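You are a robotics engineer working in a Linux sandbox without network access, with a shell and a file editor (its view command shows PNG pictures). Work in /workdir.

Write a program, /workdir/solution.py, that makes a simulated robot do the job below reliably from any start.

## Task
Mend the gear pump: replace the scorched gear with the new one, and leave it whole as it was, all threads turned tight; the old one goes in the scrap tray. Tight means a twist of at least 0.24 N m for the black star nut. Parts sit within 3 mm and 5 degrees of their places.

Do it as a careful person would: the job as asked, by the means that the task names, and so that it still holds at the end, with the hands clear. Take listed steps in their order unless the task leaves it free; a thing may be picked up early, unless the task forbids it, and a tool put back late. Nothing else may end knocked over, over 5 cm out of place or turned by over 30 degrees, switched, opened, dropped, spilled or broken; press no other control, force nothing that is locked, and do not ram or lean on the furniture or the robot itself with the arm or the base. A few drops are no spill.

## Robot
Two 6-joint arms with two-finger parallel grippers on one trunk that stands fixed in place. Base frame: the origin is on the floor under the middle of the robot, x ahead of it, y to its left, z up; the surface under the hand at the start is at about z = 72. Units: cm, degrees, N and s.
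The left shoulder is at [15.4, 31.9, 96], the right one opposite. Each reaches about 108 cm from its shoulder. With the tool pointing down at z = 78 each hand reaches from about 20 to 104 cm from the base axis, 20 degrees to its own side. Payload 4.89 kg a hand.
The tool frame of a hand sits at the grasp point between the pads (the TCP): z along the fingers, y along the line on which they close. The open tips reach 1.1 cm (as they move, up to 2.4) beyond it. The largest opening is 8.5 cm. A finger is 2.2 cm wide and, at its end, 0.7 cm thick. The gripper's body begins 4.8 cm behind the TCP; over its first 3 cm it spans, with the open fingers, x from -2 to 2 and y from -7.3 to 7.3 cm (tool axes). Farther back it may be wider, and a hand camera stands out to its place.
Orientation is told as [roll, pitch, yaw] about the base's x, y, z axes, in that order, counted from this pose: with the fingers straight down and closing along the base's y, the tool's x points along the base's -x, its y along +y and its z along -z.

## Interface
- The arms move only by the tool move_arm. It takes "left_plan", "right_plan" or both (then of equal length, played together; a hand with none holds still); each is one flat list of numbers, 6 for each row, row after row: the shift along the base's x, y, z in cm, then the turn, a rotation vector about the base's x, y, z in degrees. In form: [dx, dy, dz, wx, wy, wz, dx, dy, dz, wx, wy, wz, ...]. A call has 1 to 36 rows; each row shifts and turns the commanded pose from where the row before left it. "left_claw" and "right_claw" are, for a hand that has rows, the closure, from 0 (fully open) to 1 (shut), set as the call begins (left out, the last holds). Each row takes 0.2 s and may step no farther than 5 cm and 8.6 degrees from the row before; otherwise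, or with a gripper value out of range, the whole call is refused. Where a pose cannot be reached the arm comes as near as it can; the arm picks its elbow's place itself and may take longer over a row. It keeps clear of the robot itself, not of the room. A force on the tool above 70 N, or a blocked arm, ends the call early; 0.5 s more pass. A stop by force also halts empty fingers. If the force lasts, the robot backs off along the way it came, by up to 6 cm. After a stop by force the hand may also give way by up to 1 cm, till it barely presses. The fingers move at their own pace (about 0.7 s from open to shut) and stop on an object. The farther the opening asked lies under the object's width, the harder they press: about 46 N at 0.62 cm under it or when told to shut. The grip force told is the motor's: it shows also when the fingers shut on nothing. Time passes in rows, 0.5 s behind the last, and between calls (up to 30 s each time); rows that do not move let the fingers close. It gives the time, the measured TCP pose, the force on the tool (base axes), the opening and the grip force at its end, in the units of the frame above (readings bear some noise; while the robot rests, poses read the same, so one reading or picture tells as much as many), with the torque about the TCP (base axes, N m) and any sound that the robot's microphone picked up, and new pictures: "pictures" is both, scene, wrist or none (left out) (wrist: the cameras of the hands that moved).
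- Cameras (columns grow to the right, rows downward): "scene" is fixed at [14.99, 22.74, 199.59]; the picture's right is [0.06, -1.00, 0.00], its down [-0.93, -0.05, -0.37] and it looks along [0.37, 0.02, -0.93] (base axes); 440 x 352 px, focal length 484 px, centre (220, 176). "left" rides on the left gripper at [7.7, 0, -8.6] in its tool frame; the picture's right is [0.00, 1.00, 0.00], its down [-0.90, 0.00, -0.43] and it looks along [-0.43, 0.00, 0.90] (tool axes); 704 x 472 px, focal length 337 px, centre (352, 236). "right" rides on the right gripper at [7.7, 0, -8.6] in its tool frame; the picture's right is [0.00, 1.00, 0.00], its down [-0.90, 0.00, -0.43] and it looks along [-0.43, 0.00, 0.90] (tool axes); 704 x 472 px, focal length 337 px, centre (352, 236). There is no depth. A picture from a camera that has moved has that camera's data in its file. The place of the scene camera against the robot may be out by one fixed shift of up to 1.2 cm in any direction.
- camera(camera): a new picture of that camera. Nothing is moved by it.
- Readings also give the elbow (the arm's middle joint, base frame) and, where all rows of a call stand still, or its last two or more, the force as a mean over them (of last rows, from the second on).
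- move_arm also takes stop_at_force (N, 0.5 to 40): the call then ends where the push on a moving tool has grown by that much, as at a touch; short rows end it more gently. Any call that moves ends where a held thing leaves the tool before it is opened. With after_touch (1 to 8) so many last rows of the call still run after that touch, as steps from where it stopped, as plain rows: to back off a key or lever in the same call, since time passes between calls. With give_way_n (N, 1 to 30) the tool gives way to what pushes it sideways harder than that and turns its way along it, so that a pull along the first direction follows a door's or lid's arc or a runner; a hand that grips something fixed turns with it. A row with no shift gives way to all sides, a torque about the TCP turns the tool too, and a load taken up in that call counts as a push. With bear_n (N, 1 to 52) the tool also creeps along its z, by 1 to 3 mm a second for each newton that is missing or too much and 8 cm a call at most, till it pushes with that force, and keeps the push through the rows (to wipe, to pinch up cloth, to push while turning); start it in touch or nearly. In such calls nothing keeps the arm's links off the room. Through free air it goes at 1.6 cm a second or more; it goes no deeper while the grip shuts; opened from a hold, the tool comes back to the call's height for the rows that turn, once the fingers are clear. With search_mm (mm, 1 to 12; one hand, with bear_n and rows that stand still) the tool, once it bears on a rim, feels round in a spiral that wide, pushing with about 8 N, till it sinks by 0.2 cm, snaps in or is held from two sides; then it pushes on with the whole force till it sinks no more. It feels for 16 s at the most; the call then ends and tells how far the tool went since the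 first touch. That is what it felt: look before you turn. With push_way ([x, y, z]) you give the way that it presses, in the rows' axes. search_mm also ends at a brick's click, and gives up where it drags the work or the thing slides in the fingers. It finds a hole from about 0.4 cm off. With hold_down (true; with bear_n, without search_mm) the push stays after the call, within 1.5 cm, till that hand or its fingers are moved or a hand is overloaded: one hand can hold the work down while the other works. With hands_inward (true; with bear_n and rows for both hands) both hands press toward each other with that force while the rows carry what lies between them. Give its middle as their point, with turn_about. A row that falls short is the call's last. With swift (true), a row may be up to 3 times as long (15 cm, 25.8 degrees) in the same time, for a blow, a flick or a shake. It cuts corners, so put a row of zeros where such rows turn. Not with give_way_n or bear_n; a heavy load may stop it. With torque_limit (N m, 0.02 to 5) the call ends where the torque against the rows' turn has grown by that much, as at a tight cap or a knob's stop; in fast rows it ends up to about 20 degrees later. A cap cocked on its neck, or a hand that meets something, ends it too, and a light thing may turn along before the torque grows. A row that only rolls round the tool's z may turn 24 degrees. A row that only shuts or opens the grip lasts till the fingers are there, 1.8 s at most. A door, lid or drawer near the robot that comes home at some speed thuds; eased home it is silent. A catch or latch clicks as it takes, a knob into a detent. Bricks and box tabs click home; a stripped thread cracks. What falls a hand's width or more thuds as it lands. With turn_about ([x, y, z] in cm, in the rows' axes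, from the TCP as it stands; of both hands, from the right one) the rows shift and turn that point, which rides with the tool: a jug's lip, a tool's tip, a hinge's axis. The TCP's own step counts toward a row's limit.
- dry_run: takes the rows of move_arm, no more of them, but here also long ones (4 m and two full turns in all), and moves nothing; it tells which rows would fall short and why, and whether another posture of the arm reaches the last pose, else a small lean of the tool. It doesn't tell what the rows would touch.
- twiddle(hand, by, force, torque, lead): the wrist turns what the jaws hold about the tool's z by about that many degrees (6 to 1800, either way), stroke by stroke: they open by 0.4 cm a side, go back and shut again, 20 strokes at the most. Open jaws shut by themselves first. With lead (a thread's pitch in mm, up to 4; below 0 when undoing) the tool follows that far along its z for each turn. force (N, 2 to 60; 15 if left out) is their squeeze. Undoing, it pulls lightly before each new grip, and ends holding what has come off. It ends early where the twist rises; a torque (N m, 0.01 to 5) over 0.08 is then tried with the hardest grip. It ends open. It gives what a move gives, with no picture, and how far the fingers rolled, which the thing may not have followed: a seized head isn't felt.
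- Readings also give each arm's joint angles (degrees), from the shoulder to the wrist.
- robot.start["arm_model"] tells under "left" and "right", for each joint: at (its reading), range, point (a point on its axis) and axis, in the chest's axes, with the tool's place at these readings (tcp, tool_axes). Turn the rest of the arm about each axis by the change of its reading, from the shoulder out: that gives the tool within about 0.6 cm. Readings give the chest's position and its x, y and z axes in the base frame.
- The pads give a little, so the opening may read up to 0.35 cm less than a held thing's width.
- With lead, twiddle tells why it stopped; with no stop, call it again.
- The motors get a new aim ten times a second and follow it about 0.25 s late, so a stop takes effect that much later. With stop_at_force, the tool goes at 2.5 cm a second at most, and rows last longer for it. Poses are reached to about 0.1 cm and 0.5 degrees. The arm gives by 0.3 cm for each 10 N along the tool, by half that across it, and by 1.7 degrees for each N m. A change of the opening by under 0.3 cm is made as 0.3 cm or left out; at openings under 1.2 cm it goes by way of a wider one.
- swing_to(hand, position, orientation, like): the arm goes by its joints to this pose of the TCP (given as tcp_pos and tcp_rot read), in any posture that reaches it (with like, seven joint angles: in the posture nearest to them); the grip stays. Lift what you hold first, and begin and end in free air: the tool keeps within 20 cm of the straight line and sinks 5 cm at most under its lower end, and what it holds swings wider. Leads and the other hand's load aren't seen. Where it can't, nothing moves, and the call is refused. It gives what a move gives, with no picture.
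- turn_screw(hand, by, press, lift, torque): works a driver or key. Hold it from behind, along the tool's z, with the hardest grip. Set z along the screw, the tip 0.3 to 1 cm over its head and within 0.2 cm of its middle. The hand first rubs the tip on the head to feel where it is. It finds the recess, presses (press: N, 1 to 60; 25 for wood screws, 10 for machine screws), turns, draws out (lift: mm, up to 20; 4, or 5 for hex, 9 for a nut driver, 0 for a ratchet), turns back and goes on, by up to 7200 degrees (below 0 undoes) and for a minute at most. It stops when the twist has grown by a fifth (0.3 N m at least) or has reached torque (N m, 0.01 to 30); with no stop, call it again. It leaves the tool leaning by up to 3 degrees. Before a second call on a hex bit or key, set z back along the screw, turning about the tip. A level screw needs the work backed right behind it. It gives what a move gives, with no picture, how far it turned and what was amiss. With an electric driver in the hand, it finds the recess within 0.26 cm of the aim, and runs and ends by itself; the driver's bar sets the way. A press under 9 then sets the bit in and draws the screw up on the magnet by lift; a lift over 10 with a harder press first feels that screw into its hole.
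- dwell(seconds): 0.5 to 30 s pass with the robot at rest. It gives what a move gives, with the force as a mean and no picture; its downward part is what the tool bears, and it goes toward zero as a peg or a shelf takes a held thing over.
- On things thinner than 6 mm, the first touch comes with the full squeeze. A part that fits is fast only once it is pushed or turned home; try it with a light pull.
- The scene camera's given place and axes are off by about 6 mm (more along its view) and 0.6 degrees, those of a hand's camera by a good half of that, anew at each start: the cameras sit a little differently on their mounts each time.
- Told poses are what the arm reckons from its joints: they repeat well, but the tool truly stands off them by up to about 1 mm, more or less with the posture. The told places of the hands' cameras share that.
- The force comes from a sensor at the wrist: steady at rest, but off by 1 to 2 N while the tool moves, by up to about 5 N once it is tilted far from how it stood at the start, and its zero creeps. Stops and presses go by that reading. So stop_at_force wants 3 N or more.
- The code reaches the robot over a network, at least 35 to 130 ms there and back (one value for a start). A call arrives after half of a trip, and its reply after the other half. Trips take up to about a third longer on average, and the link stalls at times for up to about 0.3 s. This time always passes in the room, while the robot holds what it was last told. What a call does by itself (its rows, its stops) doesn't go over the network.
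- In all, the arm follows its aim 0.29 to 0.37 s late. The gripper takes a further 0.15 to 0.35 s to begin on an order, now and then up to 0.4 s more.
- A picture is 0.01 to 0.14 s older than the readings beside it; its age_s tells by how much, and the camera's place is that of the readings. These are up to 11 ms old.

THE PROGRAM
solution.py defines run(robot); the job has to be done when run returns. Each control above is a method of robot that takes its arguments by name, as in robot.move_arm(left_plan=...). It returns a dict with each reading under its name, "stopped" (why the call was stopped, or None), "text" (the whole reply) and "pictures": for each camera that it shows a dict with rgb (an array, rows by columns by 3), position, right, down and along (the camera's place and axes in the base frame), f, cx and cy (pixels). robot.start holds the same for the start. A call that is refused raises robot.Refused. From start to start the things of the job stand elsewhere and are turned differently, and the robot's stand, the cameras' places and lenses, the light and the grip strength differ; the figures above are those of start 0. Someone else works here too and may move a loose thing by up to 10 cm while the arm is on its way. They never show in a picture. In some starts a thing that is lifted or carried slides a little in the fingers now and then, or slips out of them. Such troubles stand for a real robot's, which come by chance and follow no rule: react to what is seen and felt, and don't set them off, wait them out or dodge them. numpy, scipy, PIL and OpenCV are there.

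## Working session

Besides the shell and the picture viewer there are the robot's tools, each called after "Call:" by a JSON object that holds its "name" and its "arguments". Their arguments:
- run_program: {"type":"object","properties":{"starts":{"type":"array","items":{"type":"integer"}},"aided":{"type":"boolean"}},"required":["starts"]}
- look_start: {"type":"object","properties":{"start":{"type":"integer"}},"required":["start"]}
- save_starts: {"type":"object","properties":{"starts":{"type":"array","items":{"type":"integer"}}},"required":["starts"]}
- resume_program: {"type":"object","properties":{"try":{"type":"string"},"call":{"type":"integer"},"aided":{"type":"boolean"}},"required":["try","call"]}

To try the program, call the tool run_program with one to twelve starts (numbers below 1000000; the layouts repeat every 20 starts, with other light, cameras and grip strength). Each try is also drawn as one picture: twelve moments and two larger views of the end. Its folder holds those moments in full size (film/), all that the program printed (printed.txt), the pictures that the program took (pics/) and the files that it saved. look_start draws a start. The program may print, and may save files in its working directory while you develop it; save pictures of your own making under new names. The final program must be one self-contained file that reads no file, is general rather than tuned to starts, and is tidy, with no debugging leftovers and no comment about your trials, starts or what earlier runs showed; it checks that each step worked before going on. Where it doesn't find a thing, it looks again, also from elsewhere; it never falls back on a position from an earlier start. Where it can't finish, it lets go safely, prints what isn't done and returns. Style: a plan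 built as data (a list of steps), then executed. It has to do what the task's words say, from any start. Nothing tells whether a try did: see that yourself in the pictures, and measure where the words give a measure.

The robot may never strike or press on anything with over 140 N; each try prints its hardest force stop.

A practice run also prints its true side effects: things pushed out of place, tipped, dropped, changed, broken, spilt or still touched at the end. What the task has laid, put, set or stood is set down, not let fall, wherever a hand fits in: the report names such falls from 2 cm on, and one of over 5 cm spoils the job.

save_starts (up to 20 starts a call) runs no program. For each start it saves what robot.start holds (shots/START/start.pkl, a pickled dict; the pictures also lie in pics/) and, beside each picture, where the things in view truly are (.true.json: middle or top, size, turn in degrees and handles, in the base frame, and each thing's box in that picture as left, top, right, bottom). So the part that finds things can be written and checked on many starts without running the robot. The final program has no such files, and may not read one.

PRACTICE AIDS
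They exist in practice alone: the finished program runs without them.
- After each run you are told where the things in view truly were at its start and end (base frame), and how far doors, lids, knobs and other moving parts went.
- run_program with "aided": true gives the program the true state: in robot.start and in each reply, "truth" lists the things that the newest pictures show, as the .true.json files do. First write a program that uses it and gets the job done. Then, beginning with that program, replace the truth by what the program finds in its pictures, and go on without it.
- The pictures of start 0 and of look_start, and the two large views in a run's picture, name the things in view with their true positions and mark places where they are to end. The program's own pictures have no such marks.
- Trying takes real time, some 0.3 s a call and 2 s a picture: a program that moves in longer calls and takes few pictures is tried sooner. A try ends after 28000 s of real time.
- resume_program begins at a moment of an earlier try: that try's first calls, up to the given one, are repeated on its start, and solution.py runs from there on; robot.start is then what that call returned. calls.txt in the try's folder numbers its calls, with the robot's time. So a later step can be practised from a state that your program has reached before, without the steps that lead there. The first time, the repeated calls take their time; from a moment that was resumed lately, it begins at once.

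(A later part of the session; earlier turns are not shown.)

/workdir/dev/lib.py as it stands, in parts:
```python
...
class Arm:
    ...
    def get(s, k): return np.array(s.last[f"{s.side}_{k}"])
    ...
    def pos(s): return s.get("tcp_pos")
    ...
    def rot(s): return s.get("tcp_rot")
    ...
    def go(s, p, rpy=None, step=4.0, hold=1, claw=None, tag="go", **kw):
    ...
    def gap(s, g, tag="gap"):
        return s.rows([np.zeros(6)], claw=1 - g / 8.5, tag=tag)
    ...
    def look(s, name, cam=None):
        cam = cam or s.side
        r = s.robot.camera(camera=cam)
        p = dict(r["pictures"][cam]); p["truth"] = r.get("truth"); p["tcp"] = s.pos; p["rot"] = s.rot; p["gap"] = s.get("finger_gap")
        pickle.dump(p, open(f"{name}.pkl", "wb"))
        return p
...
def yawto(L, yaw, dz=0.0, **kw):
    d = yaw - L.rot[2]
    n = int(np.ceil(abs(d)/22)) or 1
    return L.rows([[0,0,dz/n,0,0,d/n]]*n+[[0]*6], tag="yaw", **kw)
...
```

View /workdir/view/m.png

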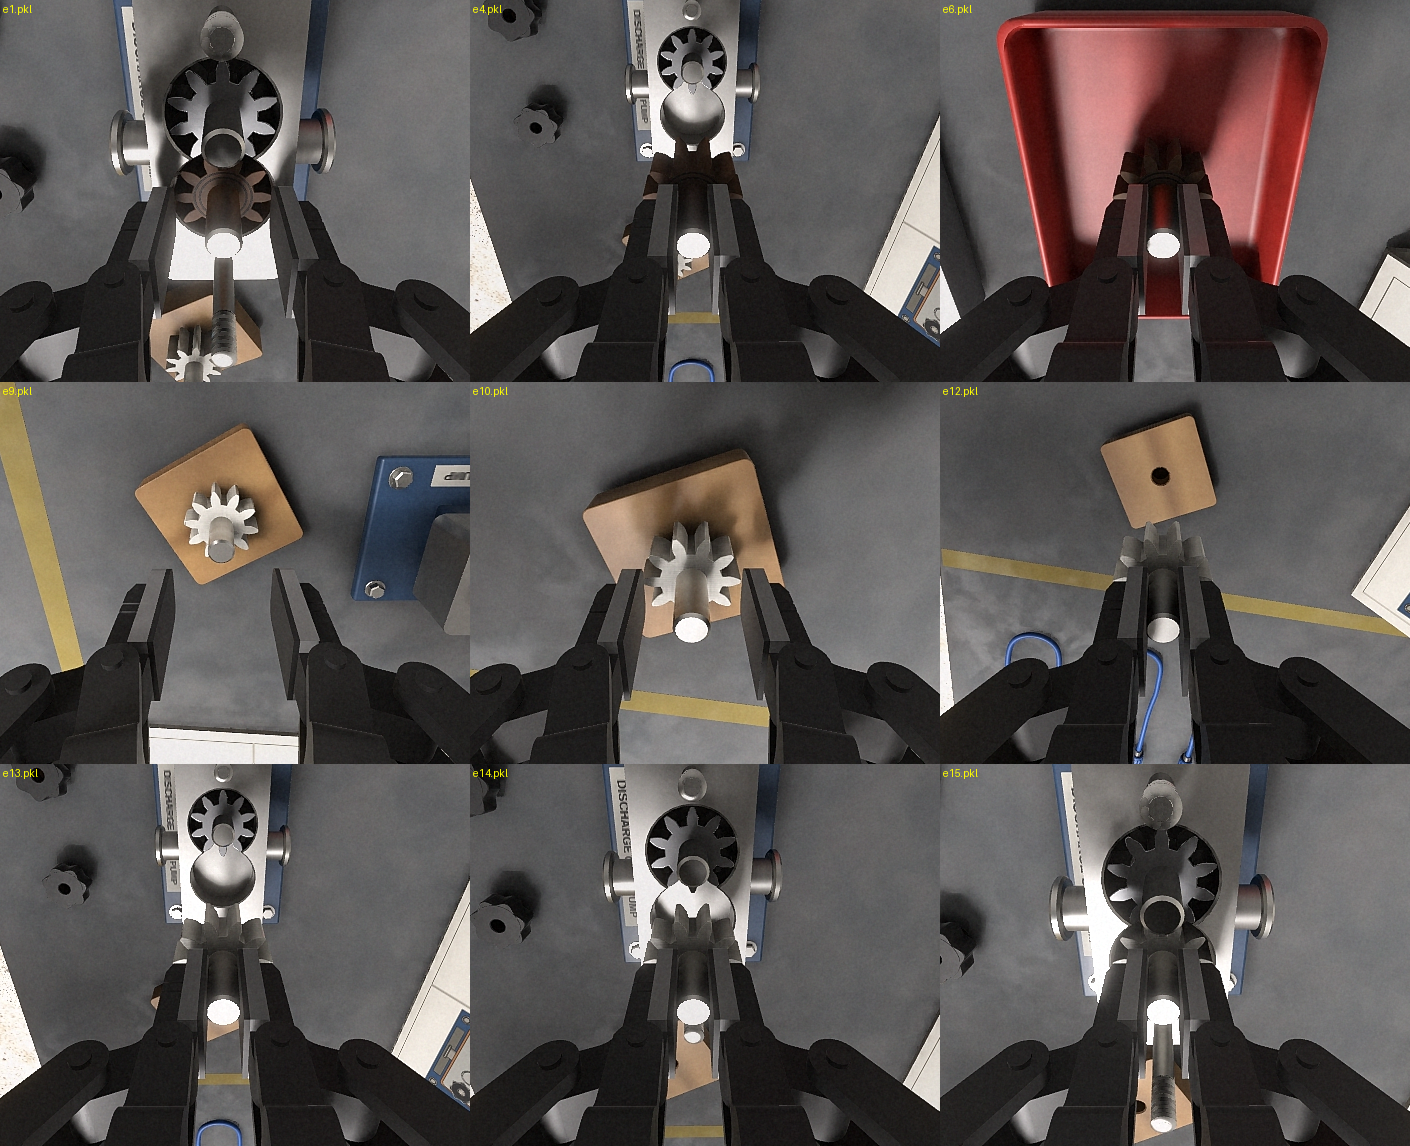

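```bash
cd /workdir; cat > dev/e6.py <<'EOF'
def run(robot):
    L, R = Arm(robot, "left"), Arm(robot, "right")
    quiet=L.brief; L.brief=lambda tag="": quiet(tag) if tag.startswith("*") else None
    c=np.array([59.5,25.0])
    def T(r,*n):
        for t in r.get("truth",[]):
            if any(k in t["name"] for k in n): print("       ",t["name"],t["centre"],t["yaw"],t["tilt"])
    def trial(p,yaw,top,bot,offs,names):
        for dx,dy,dw in offs:
            L.go([L.pos[0],L.pos[1],top],step=1)
            L.go([p[0]+dx,p[1]+dy,top],[0,0,yaw+dw],hold=2)
            r=L.go([p[0]+dx,p[1]+dy,bot],step=0.2,stop_at_force=8,tag=f"*{dx},{dy},{dw}")
            T(r,*names)
    trial([c[0],c[1]-1.65],-90,84,80.6,[(0,0,5),(0,0,-5),(0,0,9),(0,0,13),(0,0,18),(0,0,-13),(.1,0,0),(.2,0,0),(.3,0,0),(0,-.2,0),(0,.2,0),(0,0,0)],["new gear","drive"])
    L.gap(3.5); L.go(L.pos+[0,0,8]); L.look("f0"); L.gap(7.5)
    L.go([47.5,44,88],[0,0,-90]); L.go([47.5,44,82],[0,0,-90]); L.look("f1");L.go([47.5,44,74.1],step=2); L.look("f2"); L.gap(0); L.look("f3")
    L.go([47.5,44,87]); L.go([c[0],c[1],87],[0,0,-90]); L.look("f4")
    trial(c,-90,85.6,79.9,[(0,0,0),(.1,0,0),(.2,0,0),(.3,0,0),(0,-.2,0),(0,.3,0),(0,0,1.5),(0,0,3),(0,0,0)],["plate"])
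    L.gap(7.5); L.go(L.pos+[0,0,8]); L.look("f5")
    L.go([57.5,44,88],[0,0,-90]); L.go([57.5,44,82],[0,0,-90]); L.look("f6");L.go([57.5,44,74.6],step=2); L.look("f7"); L.gap(0); L.look("f8")
    L.go([57.5,44,87]); L.go([c[0],c[1],87],[0,0,-90]); L.look("f9")
    trial(c,-90,86.1,81.2,[(0,0,0),(.1,0,0),(.2,0,0),(.3,0,0),(0,-.2,0),(0,.3,0),(0,0,1.5),(0,0,3),(0,0,0)],["cover"])
    L.gap(7.5); L.go(L.pos+[0,0,8]); L.look("f10")
    L.go([47.4,29,88],[0,0,0],claw=1-5/8.5); L.go([47.4,29,81]); L.look("f11"); L.go([47.4,29,74.9],step=2); L.look("f12"); L.gap(0); L.look("f13")
    L.go([47.4,29,88]); L.go([c[0],c[1]+4.7,88],[0,0,0]); L.look("f14")
    trial([c[0],c[1]+4.7],0,86.4,84,[(0,0,0),(.1,0,0),(.2,0,0),(.3,0,0),(0,-.2,0),(0,.3,0),(0,0,0)],["nut"])
EOF
cat dev/lib.py dev/e6.py > solution.py
```

```text
(no output)
```

Call:
{"name": "resume_program", "arguments": {"try": "runs/006_start0", "call": 227, "aided": true}}

```text
start 0: the program ran to its end; ended at 770 s after 151 calls; force stops 0; side effects: gp cover is still touched; gp nut0 is still touched; picture: runs/007_start0/film.png
truly, at the start (base frame, cm): new gear middle [57.6, 8.5, 75.5], turned -61.0 degrees; bronze wear plate middle [59.5, 25.0, 78.6], turned -90.0 degrees; gear pump cover middle [59.5, 25.0, 80.3], turned -90.0 degrees; black star nut middle [59.5, 29.7, 82.3], turned -90.0 degrees; black star nut middle [59.5, 20.3, 82.3], turned -90.0 degrees; scrap top [70.0, 47.0, 72.4], turned -90.0 degrees; wooden gear holder middle [57.6, 8.5, 72.9], turned -61.0 degrees; thin blue hose middle [59.2, -17.7, 72.4]; thin blue hose middle [48.5, -17.7, 72.4]; thin blue hose middle [69.9, -17.7, 72.4]
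truly, at the end (base frame, cm): bronze wear plate middle [59.5, 25.0, 81.6], turned -90.0 degrees; gear pump cover middle [59.5, 25.2, 83.3], turned -90.0 degrees; black star nut middle [59.6, 29.8, 84.7], turned -90.0 degrees; black star nut middle [47.6, 21.0, 73.0], turned 121.0 degrees; scorched gear middle [70.0, 47.1, 74.9], turned -72.0 degrees; scrap top [70.0, 47.0, 72.4], turned -90.0 degrees; scrap tray middle [70.0, 47.0, 73.5], turned -90.0 degrees; wooden gear holder middle [57.6, 8.5, 72.9], turned -61.0 degrees; gear pump leaflet middle [88.9, 20.3, 85.3], turned -96.0 degrees; blue hose coupler middle [46.2, -28.2, 72.8], turned -127.0 degrees; blue hose coupler middle [50.8, -28.2, 72.8], turned -146.0 degrees; blue hose coupler middle [56.9, -28.2, 72.8], turned -127.0 degrees; thin blue hose middle [48.5, -17.7, 72.4]; blue hose coupler middle [61.5, -28.2, 72.8], turned -146.0 degrees; thin blue hose middle [59.2, -17.7, 72.4]; blue hose coupler middle [67.6, -28.2, 72.8], turned -127.0 degrees
8 85.17] rot=[ -0.1   0.  -88.7] F=[ 2.8  1.2 -3.5] T=[-0.08 -0.06 -0.13] gap=5.18 grip=45.2 stop=stopped in row 8 (left hand): the force 
        gear pump cover [59.5, 25.1, 83.9] -89.0 4
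[*0,0,3] t=724.2 pos=[59.63 25.08 85.1 ] rot=[  0.5   0.  -87.3] F=[ 3.6  0.9 -3.1] T=[-0.09 -0.11 -0.17] gap=5.18 grip=46.0 stop=stopped in row 8 (left hand): the force 
        gear pump cover [59.6, 25.1, 83.8] -87.0 5
[*0,0,0] t=728.8 pos=[59.47 25.05 85.02] rot=[ -0.2  -0.1 -89.9] F=[ 0.1  0.9 -2.9] T=[-0.12  0.05  0.01] gap=5.18 grip=45.1 stop=stopped in row 8 (left hand): the force 
        gear pump cover [59.5, 25.1, 83.8] -90.0 5
[*0,0,0] t=747.2 pos=[59.58 29.67 86.64] rot=[-0.1 -0.2 -0.1] F=[0.3 0.5 2.9] T=[-0.09  0.05  0.01] gap=3.28 grip=45.5 stop=stopped in row 4 (left hand): the force 
        black star nut [59.6, 29.7, 84.8] -89.0 0
        black star nut [47.6, 21.0, 73.0] 121.0 0
[*0.1,0,0] t=750.9 pos=[59.56 29.68 86.63] rot=[ 0.   0.1 -0.2] F=[-0.5  0.8  2.8] T=[-0.1  0.   0. ] gap=3.28 grip=45.8 stop=stopped in row 4 (left hand): the force 
        black star nut [59.6, 29.7, 84.8] -89.0 0
        black star nut [47.6, 21.0, 73.0] 121.0 0
[*0.2,0,0] t=754.7 pos=[59.68 29.74 86.63] rot=[-0.1  0.2  0.1] F=[0.3 0.6 1.9] T=[-0.14  0.02  0.01] gap=3.28 grip=45.7 stop=stopped in row 4 (left hand): the force 
        black star nut [59.7, 29.8, 84.8] -89.0 0
        black star nut [47.6, 21.0, 73.0] 121.0 0
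[*0.3,0,0] t=758.5 pos=[59.8  29.75 86.63] rot=[0.2 0.  0.1] F=[-0.5 -0.1  2.9] T=[-0.05  0.01 -0.01] gap=3.28 grip=46.1 stop=stopped in row 4 (left hand): the force 
        black star nut [59.8, 29.8, 84.8] -89.0 0
        black star nut [47.6, 21.0, 73.0] 121.0 0
[*0,-0.2,0] t=762.3 pos=[59.58 29.5  86.63] rot=[ 0.3 -0.3  0.2] F=[0.3 0.8 2.5] T=[-0.17  0.05 -0.01] gap=3.28 grip=45.8 stop=stopped in row 4 (left hand): the force 
        black star nut [59.6, 29.5, 84.8] -89.0 1
        black star nut [47.6, 21.0, 73.0] 121.0 0
[*0,0.3,0] t=765.9 pos=[59.53 29.89 86.57] rot=[ 0.3 -0.1  0.1] F=[0.3 0.5 2.3] T=[-0.03  0.07 -0.01] gap=3.28 grip=46.3 stop=stopped in row 4 (left hand): the force 
        black star nut [59.6, 29.9, 84.7] -89.0 1
        black star nut [47.6, 21.0, 73.0] 121.0 0
[*0,0,0] t=769.5 pos=[59.53 29.83 86.54] rot=[-0.2  0.2 -0.5] F=[0.2 0.7 0.5] T=[-0.09  0.    0.  ] gap=3.28 grip=45.9 stop=stopped in row 3 (left hand): the force 
        black star nut [59.6, 29.8, 84.7] -90.0 0
        black star nut [47.6, 21.0, 73.0] 121.0 0
```

```bash
cd /workdir/runs/007_start0; cut -c1-125 printed.txt | grep -v "47\.[46]" | sed 's/ t=[0-9.]*//; s/ gap=.*//' | awk '/^\[/{if(l)print l; l=$0; next}{$1=$1; l=l" | "$0}END{print l}' | sed 's/T=\[[^]]*\]//; s/steel drive gear/D/; s/  */ /g' | cut -c1-170; tail -1 calls.txt
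```

```text
[*0,0,5] pos=[59.51 23.37 81.02] rot=[ 0. 0.1 -85.1] F=[-0.6 0.5 0.8] | D [59.5, 26.7, 78.3] -90.0 0 | new gear [59.5, 23.4, 78.3] -67.0 0
[*0,0,-5] pos=[59.53 23.36 81.01] rot=[ 0. 0.1 -95.1] F=[0.2 0.5 0.8] | D [59.5, 26.7, 78.3] -89.0 0 | new gear [59.5, 23.4, 78.3] -77.0 0
[*0,0,9] pos=[59.53 23.38 81.04] rot=[ 0. 0.1 -81.2] F=[-0.5 0.5 0.8] | D [59.5, 26.7, 78.3] -92.0 0 | new gear [59.5, 23.4, 78.3] -64.0 0
[*0,0,13] pos=[59.53 23.38 81.02] rot=[ 0. 0.1 -77.2] F=[-0.2 0.7 0.8] | D [59.5, 26.7, 78.3] -96.0 0 | new gear [59.5, 23.4, 78.3] -60.0 0
[*0,0,18] pos=[59.53 23.36 81.02] rot=[ 0. 0.1 -72.2] F=[-0.2 0.7 0.7] | D [59.4, 26.7, 78.3] -101.0 0 | new gear [59.5, 23.4, 78.3] -55.0 0
[*0,0,-13] pos=[59.51 23.34 82.59] rot=[ -0.1 0.1 -102.8] F=[ 0.4 -0.2 0.9] | D [59.4, 26.7, 78.3] -101.0 0 | new gear [59.5, 23.3, 79.9] -86.0 1
[*0.1,0,0] pos=[59.59 23.36 82.59] rot=[ -0.1 0.1 -90.4] F=[0.1 0.1 1.3] | D [59.4, 26.7, 78.3] -101.0 0 | new gear [59.6, 23.4, 79.9] -73.0 1
[*0.2,0,0] pos=[59.67 23.38 82.62] rot=[ 0.2 -0.4 -89.9] F=[-0.1 0.2 0.5] | D [59.4, 26.7, 78.3] -101.0 0 | new gear [59.7, 23.4, 79.9] -73.0 0
[*0.3,0,0] pos=[59.85 23.3 82.65] rot=[ 0.1 0.1 -89.9] F=[-0.4 0.5 1.2] | D [59.4, 26.7, 78.3] -101.0 0 | new gear [59.8, 23.3, 79.9] -73.0 1
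[*0,-0.2,0] pos=[59.47 23.18 82.61] rot=[ 0.1 0.1 -89.9] F=[0.2 0.3 0.4] | D [59.4, 26.7, 78.3] -101.0 0 | new gear [59.4, 23.2, 79.9] -73.0 0
[*0,0.2,0] pos=[59.47 23.56 82.6 ] rot=[ 0.3 0.1 -89.9] F=[0. 0.1 1.2] | D [59.4, 26.7, 78.3] -101.0 0 | new gear [59.5, 23.6, 79.9] -73.0 0
[*0,0,0] pos=[59.5 23.35 82.57] rot=[ 0.1 0.2 -90.1] F=[-0.1 1. 1. ] | D [59.4, 26.7, 78.3] -101.0 0 | new gear [59.5, 23.4, 79.9] -74.0 1
[*0,0,0] pos=[59.53 25. 83.73] rot=[ -0.3 -0.4 -90.2] F=[-0.1 -0.1 -4.4] | bronze wear plate [59.5, 25.1, 82.0] -90.0 3
[*0.1,0,0] pos=[59.54 24.99 83.72] rot=[ 0.2 -0.6 -90. ] F=[-0.3 0.2 -3.6] | bronze wear plate [59.6, 25.1, 82.0] -90.0 2
[*0.2,0,0] pos=[59.56 24.97 84.2 ] rot=[ -0.1 0. -90. ] F=[-2.3 0.3 -5.5] | bronze wear plate [59.6, 25.1, 82.5] -90.0 1
[*0.3,0,0] pos=[59.68 24.99 84.44] rot=[ -0.2 0.1 -90.1] F=[-3.1 0.7 -2.1] | bronze wear plate [59.7, 25.1, 82.7] -90.0 0
[*0,-0.2,0] pos=[59.49 24.86 83.81] rot=[ 0. 0.2 -90. ] F=[-0.3 0.8 -4.1] | bronze wear plate [59.5, 25.0, 82.1] -90.0 2
[*0,0.3,0] pos=[59.48 25.3 84.53] rot=[ 0. -0.1 -89.9] F=[ 0. 0.6 -2. ] | bronze wear plate [59.5, 25.4, 82.8] -90.0 0
[*0,0,1.5] pos=[59.53 24.97 84.33] rot=[ 0. -0.1 -88.8] F=[ 0.5 0.2 -4. ] | bronze wear plate [59.5, 25.0, 82.7] -89.0 1
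[*0,0,3] pos=[59.45 24.95 84.44] rot=[ 0. 0.3 -87.2] F=[-0.5 0.4 -2.1] | bronze wear plate [59.4, 25.1, 82.8] -87.0 1
[*0,0,0] pos=[59.56 25. 83.79] rot=[ 0. -0.2 -89.8] F=[-0.4 0.5 -2.4] | bronze wear plate [59.5, 25.1, 82.1] -90.0 1
[*0,0,0] pos=[59.52 25.15 84.69] rot=[ -0.1 -0.5 -89.9] F=[ 0.2 0.4 -2.4] | gear pump cover [59.5, 25.2, 83.4] -90.0 9
[*0.1,0,0] pos=[59.55 25.07 84.84] rot=[ -0.1 0.1 -89.8] F=[ 0. 1.3 -2.7] | gear pump cover [59.5, 25.1, 83.6] -90.0 7
[*0.2,0,0] pos=[59.62 25. 85.2 ] rot=[ 0.1 0.4 -90.1] F=[ 0.1 0.7 -1.9] | gear pump cover [59.6, 25.1, 83.9] -90.0 4
[*0.3,0,0] pos=[59.69 25.04 85.2 ] rot=[ -0.3 0.1 -90. ] F=[-2. 0.6 -0.9] | gear pump cover [59.7, 25.1, 83.9] -90.0 4
[*0,-0.2,0] pos=[59.51 24.91 85.22] rot=[ 0.3 0.3 -90.1] F=[ 0.3 1.3 -2.3] | gear pump cover [59.5, 25.0, 83.9] -90.0 4
[*0,0.3,0] pos=[59.49 25.36 85.21] rot=[ -0.2 0.5 -90. ] F=[ 0.1 0.2 -2.5] | gear pump cover [59.5, 25.4, 83.9] -90.0 3
[*0,0,1.5] pos=[59.52 25.08 85.17] rot=[ -0.1 0. -88.7] F=[ 2.8 1.2 -3.5] | gear pump cover [59.5, 25.1, 83.9] -89.0 4
[*0,0,3] pos=[59.63 25.08 85.1 ] rot=[ 0.5 0. -87.3] F=[ 3.6 0.9 -3.1] | gear pump cover [59.6, 25.1, 83.8] -87.0 5
[*0,0,0] pos=[59.47 25.05 85.02] rot=[ -0.2 -0.1 -89.9] F=[ 0.1 0.9 -2.9] | gear pump cover [59.5, 25.1, 83.8] -90.0 5
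[*0,0,0] pos=[59.58 29.67 86.64] rot=[-0.1 -0.2 -0.1] F=[0.3 0.5 2.9] | black star nut [59.6, 29.7, 84.8] -89.0 0
[*0.1,0,0] pos=[59.56 29.68 86.63] rot=[ 0. 0.1 -0.2] F=[-0.5 0.8 2.8] | black star nut [59.6, 29.7, 84.8] -89.0 0
[*0.2,0,0] pos=[59.68 29.74 86.63] rot=[-0.1 0.2 0.1] F=[0.3 0.6 1.9] | black star nut [59.7, 29.8, 84.8] -89.0 0
[*0.3,0,0] pos=[59.8 29.75 86.63] rot=[0.2 0. 0.1] F=[-0.5 -0.1 2.9] | black star nut [59.8, 29.8, 84.8] -89.0 0
[*0,-0.2,0] pos=[59.58 29.5 86.63] rot=[ 0.3 -0.3 0.2] F=[0.3 0.8 2.5] | black star nut [59.6, 29.5, 84.8] -89.0 1
[*0,0.3,0] pos=[59.53 29.89 86.57] rot=[ 0.3 -0.1 0.1] F=[0.3 0.5 2.3] | black star nut [59.6, 29.9, 84.7] -89.0 1
[*0,0,0] pos=[59.53 29.83 86.54] rot=[-0.2 0.2 -0.5] F=[0.2 0.7 0.5] | black star nut [59.6, 29.8, 84.7] -90.0 0
378 769.5 s move_arm
```

```bash
cd /workdir; python3 - <<'EOF'
s=open('dev/e6.py').read()
s=s.replace("[(0,0,5),(0,0,-5),(0,0,9),(0,0,13),(0,0,18),(0,0,-13),(.1,0,0),(.2,0,0),(.3,0,0),(0,-.2,0),(0,.2,0),(0,0,0)]","[(.1,0,0),(-.1,0,0),(0,-.1,0),(0,.1,0),(.17,0,0),(0,-.17,0),(0,.17,0),(0.25,0,0),(0,0,0)]")
s=s.replace("[(0,0,0),(.1,0,0),(.2,0,0),(.3,0,0),(0,-.2,0),(0,.3,0),(0,0,1.5),(0,0,3),(0,0,0)]","[(0,0,0),(.1,0,0),(-.1,0,0),(0,.1,0),(0,-.1,0),(.2,0,0),(0,-.2,0),(0,0,1.5),(0,0,0)]")
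s=s.replace("L.go([p[0]+dx,p[1]+dy,top],[0,0,yaw+dw],hold=2)","L.go([p[0]+dx,p[1]+dy,top],[0,0,yaw+dw],hold=2);L.go([p[0]+dx,p[1]+dy,top],[0,0,yaw+dw],hold=2); print('from',L.pos[:2]-p,L.rot)")
s=s.replace("86.4,84,","86.0,84,")
open('dev/e6.py','w').write(s)
EOF
cat dev/lib.py dev/e6.py > solution.py
```

```text
(no output)
```

Call:
{"name": "resume_program", "arguments": {"try": "runs/006_start0", "call": 227, "aided": true}}

```text
start 0: the program ran to its end; ended at 844 s after 176 calls; force stops 0; side effects: gp nut0 is still touched; picture: runs/008_start0/film.png
truly, at the start (base frame, cm): new gear middle [57.6, 8.5, 75.5], turned -61.0 degrees; bronze wear plate middle [59.5, 25.0, 78.6], turned -90.0 degrees; gear pump cover middle [59.5, 25.0, 80.3], turned -90.0 degrees; black star nut middle [59.5, 29.7, 82.3], turned -90.0 degrees; black star nut middle [59.5, 20.3, 82.3], turned -90.0 degrees; scrap top [70.0, 47.0, 72.4], turned -90.0 degrees; wooden gear holder middle [57.6, 8.5, 72.9], turned -61.0 degrees; thin blue hose middle [59.2, -17.7, 72.4]; thin blue hose middle [48.5, -17.7, 72.4]; thin blue hose middle [69.9, -17.7, 72.4]
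truly, at the end (base frame, cm): bronze wear plate middle [59.5, 25.0, 78.6], turned -90.0 degrees; gear pump cover middle [59.5, 25.0, 80.3], turned -90.0 degrees; black star nut middle [59.5, 29.7, 83.0], turned -89.0 degrees; black star nut middle [47.6, 21.0, 73.0], turned 121.0 degrees; scorched gear middle [70.0, 47.1, 74.9], turned -72.0 degrees; scrap top [70.0, 47.0, 72.4], turned -90.0 degrees; scrap tray middle [70.0, 47.0, 73.5], turned -90.0 degrees; wooden gear holder middle [57.6, 8.5, 72.9], turned -61.0 degrees; gear pump leaflet middle [88.9, 20.3, 85.3], turned -96.0 degrees; blue hose coupler middle [46.2, -28.2, 72.8], turned -127.0 degrees; blue hose coupler middle [50.8, -28.2, 72.8], turned -146.0 degrees; blue hose coupler middle [56.9, -28.2, 72.8], turned -127.0 degrees; thin blue hose middle [48.5, -17.7, 72.4]; blue hose coupler middle [61.5, -28.2, 72.8], turned -146.0 degrees; thin blue hose middle [59.2, -17.7, 72.4]; blue hose coupler middle [67.6, -28.2, 72.8], turned -127.0 degrees
9] gap=5.18 grip=44.9 stop=stopped in row 9 (left hand): the force 
        gear pump cover [59.5, 25.1, 83.4] -89.0 1
from [ 0.02 -0.04] [  0.   0. -90.]
[*0,0,0] t=789.3 pos=[59.51 25.01 81.65] rot=[  0.    0.2 -90.1] F=[-0.1  0.2 -2.5] T=[-0.04  0.01  0.  ] gap=5.18 grip=45.7 stop=stopped in row 26 (left hand): the force
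        gear pump cover [59.5, 25.0, 80.3] -90.0 0
from [-0.03  0.01] [-0.1 -0.1 -0.1]
[*0,0,0] t=809.9 pos=[59.45 29.72 84.88] rot=[-0.1  0.  -0.1] F=[0.1 0.3 0.8] T=[-0.04  0.05  0.01] gap=3.28 grip=45.6 stop=stopped in row 8 (left hand): the force 
        black star nut [59.5, 29.7, 83.0] -89.0 0
        black star nut [47.6, 21.0, 73.0] 121.0 0
from [ 0.14 -0.01] [-0.1  0.2 -0.1]
[*0.1,0,0] t=815.8 pos=[59.51 29.71 85.07] rot=[-0.1  0.2 -0.1] F=[-2.4  0.3 -0.1] T=[-0.03  0.08 -0.02] gap=3.28 grip=45.2 stop=stopped in row 8 (left hand): the force 
        black star nut [59.5, 29.7, 83.2] -89.0 0
        black star nut [47.6, 21.0, 73.0] 121.0 0
from [ 0.11 -0.01] [-0.1  0.2 -0.1]
[*0.2,0,0] t=821.3 pos=[59.65 29.71 85.26] rot=[-0.1  0.3 -0.1] F=[-0.2  0.6  0.8] T=[-0.05  0.09  0.  ] gap=3.28 grip=45.9 stop=stopped in row 7 (left hand): the force 
        black star nut [59.7, 29.7, 83.4] -89.0 0
        black star nut [47.6, 21.0, 73.0] 121.0 0
from [0.27 0.  ] [-0.1  0.1 -0.1]
[*0.3,0,0] t=826.8 pos=[59.77 29.7  85.35] rot=[-0.1  0.1 -0.1] F=[0.2 0.2 1.6] T=[-0.06  0.01  0.  ] gap=3.28 grip=45.7 stop=stopped in row 7 (left hand): the force 
        black star nut [59.8, 29.7, 83.5] -89.0 0
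        black star nut [47.6, 21.0, 73.0] 121.0 0
from [ 0.06 -0.22] [-0.1  0.1 -0.1]
[*0,-0.2,0] t=832.5 pos=[59.47 29.65 85.01] rot=[ 0.1  0.1 -0.1] F=[ 0.   4.3 -0.6] T=[ 0.03  0.1  -0.02] gap=3.28 grip=46.3 stop=stopped in row 7 (left hand): the force 
        black star nut [59.5, 29.7, 83.2] -89.0 0
        black star nut [47.6, 21.0, 73.0] 121.0 0
from [0.05 0.24] [-0.1  0.1 -0.1]
[*0,0.3,0] t=838.2 pos=[59.54 30.08 85.3 ] rot=[-0.1  0.1 -0.1] F=[0.1 0.6 0.5] T=[-0.07  0.02 -0.01] gap=3.28 grip=45.6 stop=stopped in row 7 (left hand): the force 
        black star nut [59.6, 30.1, 83.5] -89.0 0
        black star nut [47.6, 21.0, 73.0] 121.0 0
from [-0.04 -0.09] [ 0.5 -0.4 -0.1]
[*0,0,0] t=844.2 pos=[59.44 29.68 84.87] rot=[ 0.4 -0.4 -0.1] F=[0.1 0.2 1.5] T=[-0.04  0.06  0.  ] gap=3.28 grip=45.8 stop=stopped in row 9 (left hand): the force 
        black star nut [59.5, 29.7, 83.0] -89.0 0
        black star nut [47.6, 21.0, 73.0] 121.0 0
```

```bash
cd /workdir/runs/008_start0; cut -c1-125 printed.txt | grep -v "47\.[46]" | sed 's/ t=[0-9.]*//; s/ gap=.*//' | awk '/^from/{if(l)print l; l=$0; next}{$1=$1; l=l" | "$0}END{print l}' | sed 's/T=\[[^]]*\]//; s/rot=\[[^]]*\]//; s/steel drive gear \[[^]]*\]/D/; s/  */ /g; s/bronze wear//; s/gear pump//; s/black star//' | cut -c1-190; tail -1 calls.txt
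```

```text
from [0.09 0.01] [ 0. 0.1 -89.8] | [*0.1,0,0] pos=[59.57 23.37 81.67] F=[-0.4 0.4 0.1] | D -90.0 0 | new gear [59.5, 23.4, 79.0] -72.0 0
from [-0.1 0.01] [ 0. -0.4 -89.8] | [*-0.1,0,0] pos=[59.46 23.37 81.04] F=[0.3 0.8 1.3] | D -90.0 0 | new gear [59.5, 23.4, 78.3] -72.0 0
from [ 0.01 -0.14] [ -0.4 0.3 -90.3] | [*0,-0.1,0] pos=[59.52 23.33 81.06] F=[0.4 0.8 0.8] | D -90.0 0 | new gear [59.5, 23.3, 78.3] -73.0 1
from [-0.01 0.06] [ 0.3 0. -89.7] | [*0,0.1,0] pos=[59.51 23.45 81. ] F=[-0.2 0. 0.8] | D -90.0 0 | new gear [59.5, 23.4, 78.3] -72.0 0
from [0.11 0. ] [ 0.3 0. -89.7] | [*0.17,0,0] pos=[59.6 23.33 82.54] F=[-0.9 0.4 -0.3] | D -90.0 0 | new gear [59.6, 23.3, 79.8] -72.0 0
from [-0.02 -0.24] [ -0.2 0. -90.2] | [*0,-0.17,0] pos=[59.47 23.11 82.66] F=[0.1 0.9 0.3] | D -90.0 0 | new gear [59.5, 23.1, 79.9] -73.0 0
from [0.05 0.17] [ -0.2 0. -89.7] | [*0,0.17,0] pos=[59.52 23.48 81.63] F=[ 0.3 -2.6 -0.9] | D -90.0 0 | new gear [59.5, 23.4, 78.9] -73.0 1
from [0.24 0. ] [ -0.3 0. -89.7] | [*0.25,0,0] pos=[59.79 23.33 82.64] F=[0.3 0.8 0.3] | D -90.0 0 | new gear [59.8, 23.3, 79.9] -73.0 0
from [ 0.02 -0.01] [ -0.3 0. -89.7] | [*0,0,0] pos=[59.53 23.37 81.02] F=[-0.1 0.5 0.9] | D -90.0 0 | new gear [59.5, 23.4, 78.3] -73.0 0
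from [ 0.03 -0.05] [ -0.1 0. -89.7] | [*0,0,0] pos=[59.47 25. 80.37] F=[-0.1 0. -2.4] |  plate [59.5, 25.0, 78.6] -90.0 0
from [ 0.18 -0.09] [ -0.1 -0.1 -90.2] | [*0.1,0,0] pos=[59.59 24.93 84.34] F=[-0.1 0.7 -4.4] |  plate [59.6, 25.0, 82.6] -90.0 1
from [-0.08 0.05] [ 0.3 -0.2 -90.1] | [*-0.1,0,0] pos=[59.44 25.06 80.4 ] F=[ 1.3 -0.4 -2.8] |  plate [59.4, 25.1, 78.6] -90.0 0
from [-0.08 0.13] [ 0.2 0.2 -90.3] | [*0,0.1,0] pos=[59.47 25.1 80.37] F=[ 0.1 -0.4 -2.4] |  plate [59.5, 25.1, 78.6] -90.0 0
from [ 0.01 -0.09] [ 0.1 0.1 -90.3] | [*0,-0.1,0] pos=[59.55 24.95 80.41] F=[ 0.3 0. -2.8] |  plate [59.5, 25.0, 78.6] -90.0 0
from [ 0.23 -0.02] [ 0.1 -0.3 -90.3] | [*0.2,0,0] pos=[59.59 24.97 84.4 ] F=[-0.5 0.9 -3.1] |  plate [59.6, 25.0, 82.6] -90.0 0
from [ 0.05 -0.26] [ -0.4 0.2 -90.3] | [*0,-0.2,0] pos=[59.54 24.88 84.46] F=[-0.5 2.4 -3.4] |  plate [59.5, 24.9, 82.7] -90.0 0
from [-0.01 -0.02] [ 0. 0. -88.5] | [*0,0,1.5] pos=[59.53 24.98 84.4 ] F=[ 1.4 0.1 -4.5] |  plate [59.5, 25.0, 82.6] -89.0 2
from [-0.04 0. ] [ 0. 0. -90.] | [*0,0,0] pos=[59.48 24.98 80.39] F=[ 0.1 0.4 -2.5] |  plate [59.5, 25.0, 78.6] -90.0 0
from [-0.02 0.02] [ -0.4 0. -90. ] | [*0,0,0] pos=[59.46 25. 81.64] F=[ 0.3 0.4 -2.2] |  cover [59.4, 25.0, 80.3] -90.0 0
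from [ 0.16 -0.07] [ 0. 0. -90.] | [*0.1,0,0] pos=[59.6 25. 84.81] F=[-1.2 0.6 -2.7] |  cover [59.6, 25.0, 83.5] -90.0 0
from [-0.09 -0.03] [ 0. 0. -90.] | [*-0.1,0,0] pos=[59.45 25. 81.65] F=[ 0.2 0.8 -2.4] |  cover [59.4, 25.0, 80.3] -90.0 0
from [0.01 0.13] [ 0. 0. -90.] | [*0,0.1,0] pos=[59.49 25.1 81.63] F=[-0.2 -0.8 -2. ] |  cover [59.5, 25.1, 80.3] -90.0 0
from [ 0.03 -0.08] [ 0. 0. -90.] | [*0,-0.1,0] pos=[59.53 24.97 81.63] F=[ 0.1 0.9 -2.4] |  cover [59.5, 25.0, 80.3] -90.0 0
from [0.18 0.02] [ 0. 0. -90.] | [*0.2,0,0] pos=[59.63 24.97 84.89] F=[-0.6 0.8 -2. ] |  cover [59.6, 25.0, 83.6] -90.0 0
from [ 0.05 -0.23] [ 0. 0. -90.] | [*0,-0.2,0] pos=[59.51 24.89 84.9 ] F=[-0.2 1.7 -2.7] |  cover [59.5, 24.9, 83.6] -90.0 0
from [0.01 0.08] [ 0. 0. -88.5] | [*0,0,1.5] pos=[59.5 25.09 84.71] F=[ 0.1 0.8 -4.6] |  cover [59.5, 25.1, 83.4] -89.0 1
from [ 0.02 -0.04] [ 0. 0. -90.] | [*0,0,0] pos=[59.51 25.01 81.65] F=[-0.1 0.2 -2.5] |  cover [59.5, 25.0, 80.3] -90.0 0
from [-0.03 0.01] [-0.1 -0.1 -0.1] | [*0,0,0] pos=[59.45 29.72 84.88] F=[0.1 0.3 0.8] |  nut [59.5, 29.7, 83.0] -89.0 0
from [ 0.14 -0.01] [-0.1 0.2 -0.1] | [*0.1,0,0] pos=[59.51 29.71 85.07] F=[-2.4 0.3 -0.1] |  nut [59.5, 29.7, 83.2] -89.0 0
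from [ 0.11 -0.01] [-0.1 0.2 -0.1] | [*0.2,0,0] pos=[59.65 29.71 85.26] F=[-0.2 0.6 0.8] |  nut [59.7, 29.7, 83.4] -89.0 0
from [0.27 0. ] [-0.1 0.1 -0.1] | [*0.3,0,0] pos=[59.77 29.7 85.35] F=[0.2 0.2 1.6] |  nut [59.8, 29.7, 83.5] -89.0 0
from [ 0.06 -0.22] [-0.1 0.1 -0.1] | [*0,-0.2,0] pos=[59.47 29.65 85.01] F=[ 0. 4.3 -0.6] |  nut [59.5, 29.7, 83.2] -89.0 0
from [0.05 0.24] [-0.1 0.1 -0.1] | [*0,0.3,0] pos=[59.54 30.08 85.3 ] F=[0.1 0.6 0.5] |  nut [59.6, 30.1, 83.5] -89.0 0
from [-0.04 -0.09] [ 0.5 -0.4 -0.1] | [*0,0,0] pos=[59.44 29.68 84.87] F=[0.1 0.2 1.5] |  nut [59.5, 29.7, 83.0] -89.0 0
403 844.2 s move_arm
```

```bash
cd /workdir
cat > dev/e7.py <<'EOF'
def run(robot):
    L, R = Arm(robot, "left"), Arm(robot, "right")
    quiet=L.brief; L.brief=lambda tag="": quiet(tag) if tag.startswith("*") else None
    def T(r,*n):
        for t in r.get("truth",[]):
            if any(k in t["name"] for k in n) and t["centre"][2]>78: print("       ",t["name"],t["centre"],t["yaw"],t["tilt"])
    L.rows([[0,0,.5,0,0,0]]*4+[[0]*6]); yawto(L,150)
    L.go([59.5,29.7,86],[0,0,150],hold=2)
    T(L.go([59.5,29.7,84.5],step=0.1,stop_at_force=5,tag="*down"),"nut")
    L.rows([[0,0,-0.12,0,0,0],[0]*6,[0]*6],tag="*press")
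    for i in range(9):
        y=L.rot[2]; n=int((y+150)/20)
        r=L.rows([[0,0,-0.125*20/360,0,0,-20]]*n+[[0]*6]*2,torque_limit=0.12,tag="*turn"); T(r,"nut")
        if r["stopped"]: print(r["stopped"]); break
        if i<2:
            L.rows([[0,0,.1,0,0,0]]*3+[[0]*6]*2,tag="*pull"); L.rows([[0,0,-.1,0,0,0]]*3+[[0]*6]*2,tag="*back")
        L.gap(4.4); yawto(L,150); L.gap(0)
    for i in range(14):
        r=L.rows([[0,0,0,0,0,-3]]+[[0]*6]*2,tag="*step"); T(r,"nut")
        if abs(L.get("torque")[2])>0.45: break
    L.gap(4.4); L.rows([[0,0,1,0,0,0]]*5); yawto(L,0); L.look("h0")
    print("motion")
    p0=L.pos; 
    for rows in ([[0]*6],[[0]*6]*3,[[.02,0,0,0,0,0]],[[.02,0,0,0,0,0]],[[.02,0,0,0,0,0]],[[.02,0,0,0,0,0]],[[-.02,0,0,0,0,0]],[[-.02,0,0,0,0,0]],[[-.02,0,0,0,0,0]],[[-.02,0,0,0,0,0]],[[0]*6],
        [[0,.05,0,0,0,0]],[[0,.05,0,0,0,0]],[[0,-.05,0,0,0,0]],[[0,-.05,0,0,0,0]],[[0,0,1,0,0,0]],[[0]*6],[[0,0,-1,0,0,0]],[[0]*6],[[0,0,1,0,0,0]],[[0,0,-1,0,0,0]],[[0,0,.2,0,0,0]]*5,[[0,0,-.2,0,0,0]]*5,[[0,0,.2,0,0,0]]*5,[[0,0,-.2,0,0,0]]*5,
        [[3,0,0,0,0,0]],[[-3,0,0,0,0,0]],[[0,3,0,0,0,0]],[[0,-3,0,0,0,0]],[[0,-3,0,0,0,0]],[[0,3,0,0,0,0]],[[0,0,0,0,0,.2]],[[0,0,0,0,0,.2]],[[0,0,0,0,0,-.4]],[[0,0,0,.2,0,0]],[[0,0,0,.2,0,0]],[[0,0,0,-.4,0,0]]):
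        L.rows(rows); print(len(rows),rows[0],L.pos-p0,L.rot)
EOF
cat dev/lib.py dev/e7.py > solution.py
```

```text
(no output)
```

Call:
{"name": "resume_program", "arguments": {"try": "runs/008_start0", "call": 403, "aided": true}}

```text
start 0: the program ran to its end; ended at 977 s after 85 calls; force stops 0; side effects: none; picture: runs/009_start0/film.png
truly, at the start (base frame, cm): new gear middle [57.6, 8.5, 75.5], turned -61.0 degrees; bronze wear plate middle [59.5, 25.0, 78.6], turned -90.0 degrees; gear pump cover middle [59.5, 25.0, 80.3], turned -90.0 degrees; black star nut middle [59.5, 29.7, 82.3], turned -90.0 degrees; black star nut middle [59.5, 20.3, 82.3], turned -90.0 degrees; scrap top [70.0, 47.0, 72.4], turned -90.0 degrees; wooden gear holder middle [57.6, 8.5, 72.9], turned -61.0 degrees; thin blue hose middle [59.2, -17.7, 72.4]; thin blue hose middle [48.5, -17.7, 72.4]; thin blue hose middle [69.9, -17.7, 72.4]
truly, at the end (base frame, cm): bronze wear plate middle [59.5, 25.0, 78.6], turned -90.0 degrees; gear pump cover middle [59.5, 25.0, 80.3], turned -90.0 degrees; black star nut middle [59.5, 29.7, 82.4], turned 169.0 degrees; black star nut middle [47.6, 21.0, 73.0], turned 121.0 degrees; scorched gear middle [70.0, 47.1, 74.9], turned -72.0 degrees; scrap top [70.0, 47.0, 72.4], turned -90.0 degrees; scrap tray middle [70.0, 47.0, 73.5], turned -90.0 degrees; wooden gear holder middle [57.6, 8.5, 72.9], turned -61.0 degrees; gear pump leaflet middle [88.9, 20.3, 85.3], turned -96.0 degrees; blue hose coupler middle [46.2, -28.2, 72.8], turned -127.0 degrees; blue hose coupler middle [50.8, -28.2, 72.8], turned -146.0 degrees; blue hose coupler middle [56.9, -28.2, 72.8], turned -127.0 degrees; thin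 blue hose middle [48.5, -17.7, 72.4]; blue hose coupler middle [61.5, -28.2, 72.8], turned -146.0 degrees; thin blue hose middle [59.2, -17.7, 72.4]; blue hose coupler middle [67.6, -28.2, 72.8], turned -127.0 degrees
 -0.1 -58.7] F=[0.1 0.6 0.2] T=[-0.06  0.03  0.  ] gap=3.2 grip=46.3 stop=None
        black star nut [59.5, 29.7, 82.4] 172.0 0
[*step] t=936.5 pos=[59.5  29.73 83.95] rot=[ -0.1  -0.1 -61.9] F=[ 0.   0.2 -0.2] T=[0.   0.   0.01] gap=3.2 grip=46.1 stop=None
        black star nut [59.5, 29.7, 82.4] 169.0 0
motion
1 [0, 0, 0, 0, 0, 0] [ 0.    0.   -0.01] [-0.1 -0.2  0.1]
3 [0, 0, 0, 0, 0, 0] [0. 0. 0.] [-0.1 -0.2  0.1]
1 [0.02, 0, 0, 0, 0, 0] [ 0.12  0.01 -0.03] [-0.1 -0.2  0.1]
1 [0.02, 0, 0, 0, 0, 0] [ 0.11  0.01 -0.03] [-0.1 -0.2  0.1]
1 [0.02, 0, 0, 0, 0, 0] [ 0.11  0.01 -0.03] [-0.1 -0.2  0.1]
1 [0.02, 0, 0, 0, 0, 0] [ 0.11  0.01 -0.03] [-0.1 -0.2  0.1]
1 [-0.02, 0, 0, 0, 0, 0] [ 0.11  0.01 -0.03] [-0.1 -0.2  0.1]
1 [-0.02, 0, 0, 0, 0, 0] [ 0.11  0.01 -0.03] [-0.1 -0.2  0.1]
1 [-0.02, 0, 0, 0, 0, 0] [ 0.11  0.01 -0.03] [-0.1 -0.2  0.1]
1 [-0.02, 0, 0, 0, 0, 0] [ 0.11  0.01 -0.03] [-0.1 -0.2  0.1]
1 [0, 0, 0, 0, 0, 0] [ 0.11  0.01 -0.03] [-0.1 -0.2  0.1]
1 [0, 0.05, 0, 0, 0, 0] [ 0.11  0.01 -0.03] [-0.1 -0.2  0.1]
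1 [0, 0.05, 0, 0, 0, 0] [0.1  0.11 0.  ] [-0.1 -0.2  0.1]
1 [0, -0.05, 0, 0, 0, 0] [0.1 0.1 0. ] [-0.1 -0.2  0.1]
1 [0, -0.05, 0, 0, 0, 0] [ 0.09  0.01 -0.02] [-0.1 -0.2  0.1]
1 [0, 0, 1, 0, 0, 0] [0.02 0.   0.99] [-0.1 -0.2  0.1]
1 [0, 0, 0, 0, 0, 0] [0.01 0.   0.97] [-0.1 -0.2  0.1]
1 [0, 0, -1, 0, 0, 0] [ 0.03 -0.01 -0.01] [-0.1 -0.1  0.1]
1 [0, 0, 0, 0, 0, 0] [ 0.04 -0.01  0.02] [-0.1 -0.2  0.1]
1 [0, 0, 1, 0, 0, 0] [0.01 0.01 1.03] [-0.1 -0.2  0.1]
1 [0, 0, -1, 0, 0, 0] [0.02 0.   0.02] [-0.1 -0.1  0.1]
5 [0, 0, 0.2, 0, 0, 0] [ 0.01 -0.01  1.01] [-0.1 -0.2  0.1]
5 [0, 0, -0.2, 0, 0, 0] [ 0.02 -0.02 -0.01] [-0.1 -0.1  0.1]
5 [0, 0, 0.2, 0, 0, 0] [ 0.03 -0.01  1.  ] [-0.1 -0.2  0.1]
5 [0, 0, -0.2, 0, 0, 0] [ 0.02 -0.03  0.02] [-0.1 -0.1  0.1]
1 [3, 0, 0, 0, 0, 0] [ 3.01  0.01 -0.03] [-0.1  0.   0.2]
1 [-3, 0, 0, 0, 0, 0] [ 0.01  0.   -0.08] [-0.1 -0.3  0.2]
1 [0, 3, 0, 0, 0, 0] [0.09 3.03 0.02] [-0.2 -0.2  0.1]
1 [0, -3, 0, 0, 0, 0] [ 0.04 -0.01 -0.03] [ 0.  -0.1  0.2]
1 [0, -3, 0, 0, 0, 0] [-0.01 -3.   -0.01] [ 0.  -0.2  0.2]
1 [0, 3, 0, 0, 0, 0] [ 0.06  0.03 -0.02] [-0.2 -0.2  0.1]
1 [0, 0, 0, 0, 0, 0.2] [ 0.04  0.   -0.02] [-0.1 -0.2  0.1]
1 [0, 0, 0, 0, 0, 0.2] [ 0.04  0.01 -0.02] [-0.1 -0.2  0.1]
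1 [0, 0, 0, 0, 0, -0.4] [ 0.04  0.01 -0.02] [-0.1 -0.2  0.1]
1 [0, 0, 0, 0.2, 0, 0] [ 0.04  0.   -0.02] [-0.1 -0.2  0.1]
1 [0, 0, 0, 0.2, 0, 0] [ 0.05  0.01 -0.02] [ 0.4 -0.1  0.1]
1 [0, 0, 0, -0.4, 0, 0] [ 0.04  0.   -0.02] [-0.1 -0.2  0.1]
```

```bash
cd /workdir/runs/009_start0; sed '/^motion/,$d' printed.txt | sed 's/ t=[0-9.]*//; s/ gap=.*//; s/black star nut//' | awk '/^\[/{if(l)print l; l=$0; next}{$1=$1; l=l" | "$0}END{print l}' | sed 's/  */ /g' | cut -c1-330; tail -1 calls.txt
```

```text
[*down] pos=[59.54 29.67 84.88] rot=[ -0.2 -0.1 150. ] F=[ 0.8 0.2 -0.1] T=[-0.06 0.04 -0.01] | [59.5, 29.7, 83.0] 61.0 0
[*press] pos=[59.54 29.67 84.88] rot=[ -0.2 -0.1 150. ] F=[-0.4 0.5 3. ] T=[-0.07 0.04 -0.01]
[*turn] pos=[59.54 29.72 84.75] rot=[ -0.1 0. -150.4] F=[-0.1 0.5 3. ] T=[-0.05 0. 0.02] | [59.5, 29.7, 82.9] 121.0 0
[*pull] pos=[59.54 29.72 84.75] rot=[ -0.2 0. -150.1] F=[ 0.4 0.5 -2.9] T=[-0.04 0.02 -0.05]
[*back] pos=[59.54 29.72 84.75] rot=[ -0.1 0. -150.1] F=[-0.5 0.3 2.8] T=[ 0. 0.02 -0.05]
[*turn] pos=[59.48 29.73 84.5 ] rot=[ 0. -0.2 -149.9] F=[0.2 0.5 0.1] T=[-0.04 0.04 -0.01] | [59.5, 29.7, 82.8] -179.0 0
[*pull] pos=[59.48 29.73 84.5 ] rot=[ 0. -0.2 -149.9] F=[ 0.7 0.3 -6.8] T=[-0.05 0.04 -0.04]
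[*back] pos=[59.48 29.73 84.5 ] rot=[ 0. -0.2 -149.9] F=[-0.2 0.5 0. ] T=[-0.05 0.08 -0.04]
[*turn] pos=[59.5 29.7 84.38] rot=[ 0. -0.1 -130.2] F=[-0.1 0.4 2.9] T=[-0.01 0. 0.02] | [59.5, 29.7, 82.7] -98.0 0
[*turn] pos=[59.51 29.69 84.22] rot=[ -0.1 -0.1 -150.1] F=[0.5 0.9 0.5] T=[-0.09 0.05 -0.04] | [59.5, 29.7, 82.6] -39.0 0
[*turn] pos=[59.53 29.73 84.08] rot=[ 0. 0. -150.1] F=[0.1 0.3 3.3] T=[-0.02 0.02 0.02] | [59.5, 29.7, 82.5] 21.0 0
[*turn] pos=[59.49 29.71 83.96] rot=[ -0.1 -0.2 -20.2] F=[-0.1 0.1 -0.2] T=[-0.04 0. -0.05] | [59.5, 29.7, 82.5] -149.0 0 | stopped in row 10 (left hand): the torque grew by the amount asked; the commanded pose is now the measured one
[*step] pos=[59.49 29.71 83.96] rot=[ -0.1 -0.2 -22.7] F=[-0.1 1.1 0. ] T=[-0.14 0.01 0. ] | [59.5, 29.7, 82.5] -152.0 0
[*step] pos=[59.49 29.72 83.96] rot=[ -0.1 -0.2 -26. ] F=[0.3 0.8 0.2] T=[-0.04 0.07 0.02] | [59.5, 29.7, 82.5] -155.0 0
[*step] pos=[59.49 29.72 83.96] rot=[ -0.1 -0.2 -28.9] F=[0.1 0.6 0.2] T=[0.01 0.03 0. ] | [59.5, 29.7, 82.5] -158.0 0
[*step] pos=[59.49 29.72 83.96] rot=[ -0.1 -0.2 -31.8] F=[-0.4 0.6 0. ] T=[-0.06 -0.03 0. ] | [59.5, 29.7, 82.5] -161.0 0
[*step] pos=[59.49 29.72 83.96] rot=[ -0.1 -0.2 -35.1] F=[0. 0.4 0.3] T=[-0.04 0.02 -0.02] | [59.5, 29.7, 82.5] -164.0 0
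[*step] pos=[59.49 29.72 83.96] rot=[ -0.1 -0.2 -37.8] F=[ 0.3 0.7 -0.1] T=[-0.07 0.08 0.01] | [59.5, 29.7, 82.4] -167.0 0
[*step] pos=[59.49 29.72 83.96] rot=[ -0.1 -0.2 -41. ] F=[0.1 0.2 0.1] T=[0. 0.04 0.02] | [59.5, 29.7, 82.4] -170.0 0
[*step] pos=[59.5 29.72 83.96] rot=[ -0.1 -0.1 -43.8] F=[0. 0.2 0.1] T=[0. 0.01 0. ] | [59.5, 29.7, 82.4] -173.0 0
[*step] pos=[59.5 29.72 83.95] rot=[ -0.1 -0.1 -47. ] F=[0.1 0.6 0.2] T=[-0.04 0.03 0.02] | [59.5, 29.7, 82.4] -176.0 0
[*step] pos=[59.5 29.72 83.95] rot=[ -0.1 -0.1 -49.8] F=[0.3 0.1 0.5] T=[0.03 0.07 0.01] | [59.5, 29.7, 82.4] -179.0 0
[*step] pos=[59.5 29.72 83.95] rot=[ -0.1 -0.1 -52.9] F=[-0.2 0.4 0.2] T=[-0.03 -0.02 -0.01] | [59.5, 29.7, 82.4] 178.0 0
[*step] pos=[59.5 29.72 83.95] rot=[ -0.1 -0.1 -55.9] F=[0. 0.8 0.2] T=[-0.08 0.01 0.01] | [59.5, 29.7, 82.4] 175.0 0
[*step] pos=[59.5 29.73 83.95] rot=[ -0.1 -0.1 -58.7] F=[0.1 0.6 0.2] T=[-0.06 0.03 0. ] | [59.5, 29.7, 82.4] 172.0 0
[*step] pos=[59.5 29.73 83.95] rot=[ -0.1 -0.1 -61.9] F=[ 0. 0.2 -0.2] T=[0. 0. 0.01] | [59.5, 29.7, 82.4] 169.0 0
488 977.0 s move_arm
```

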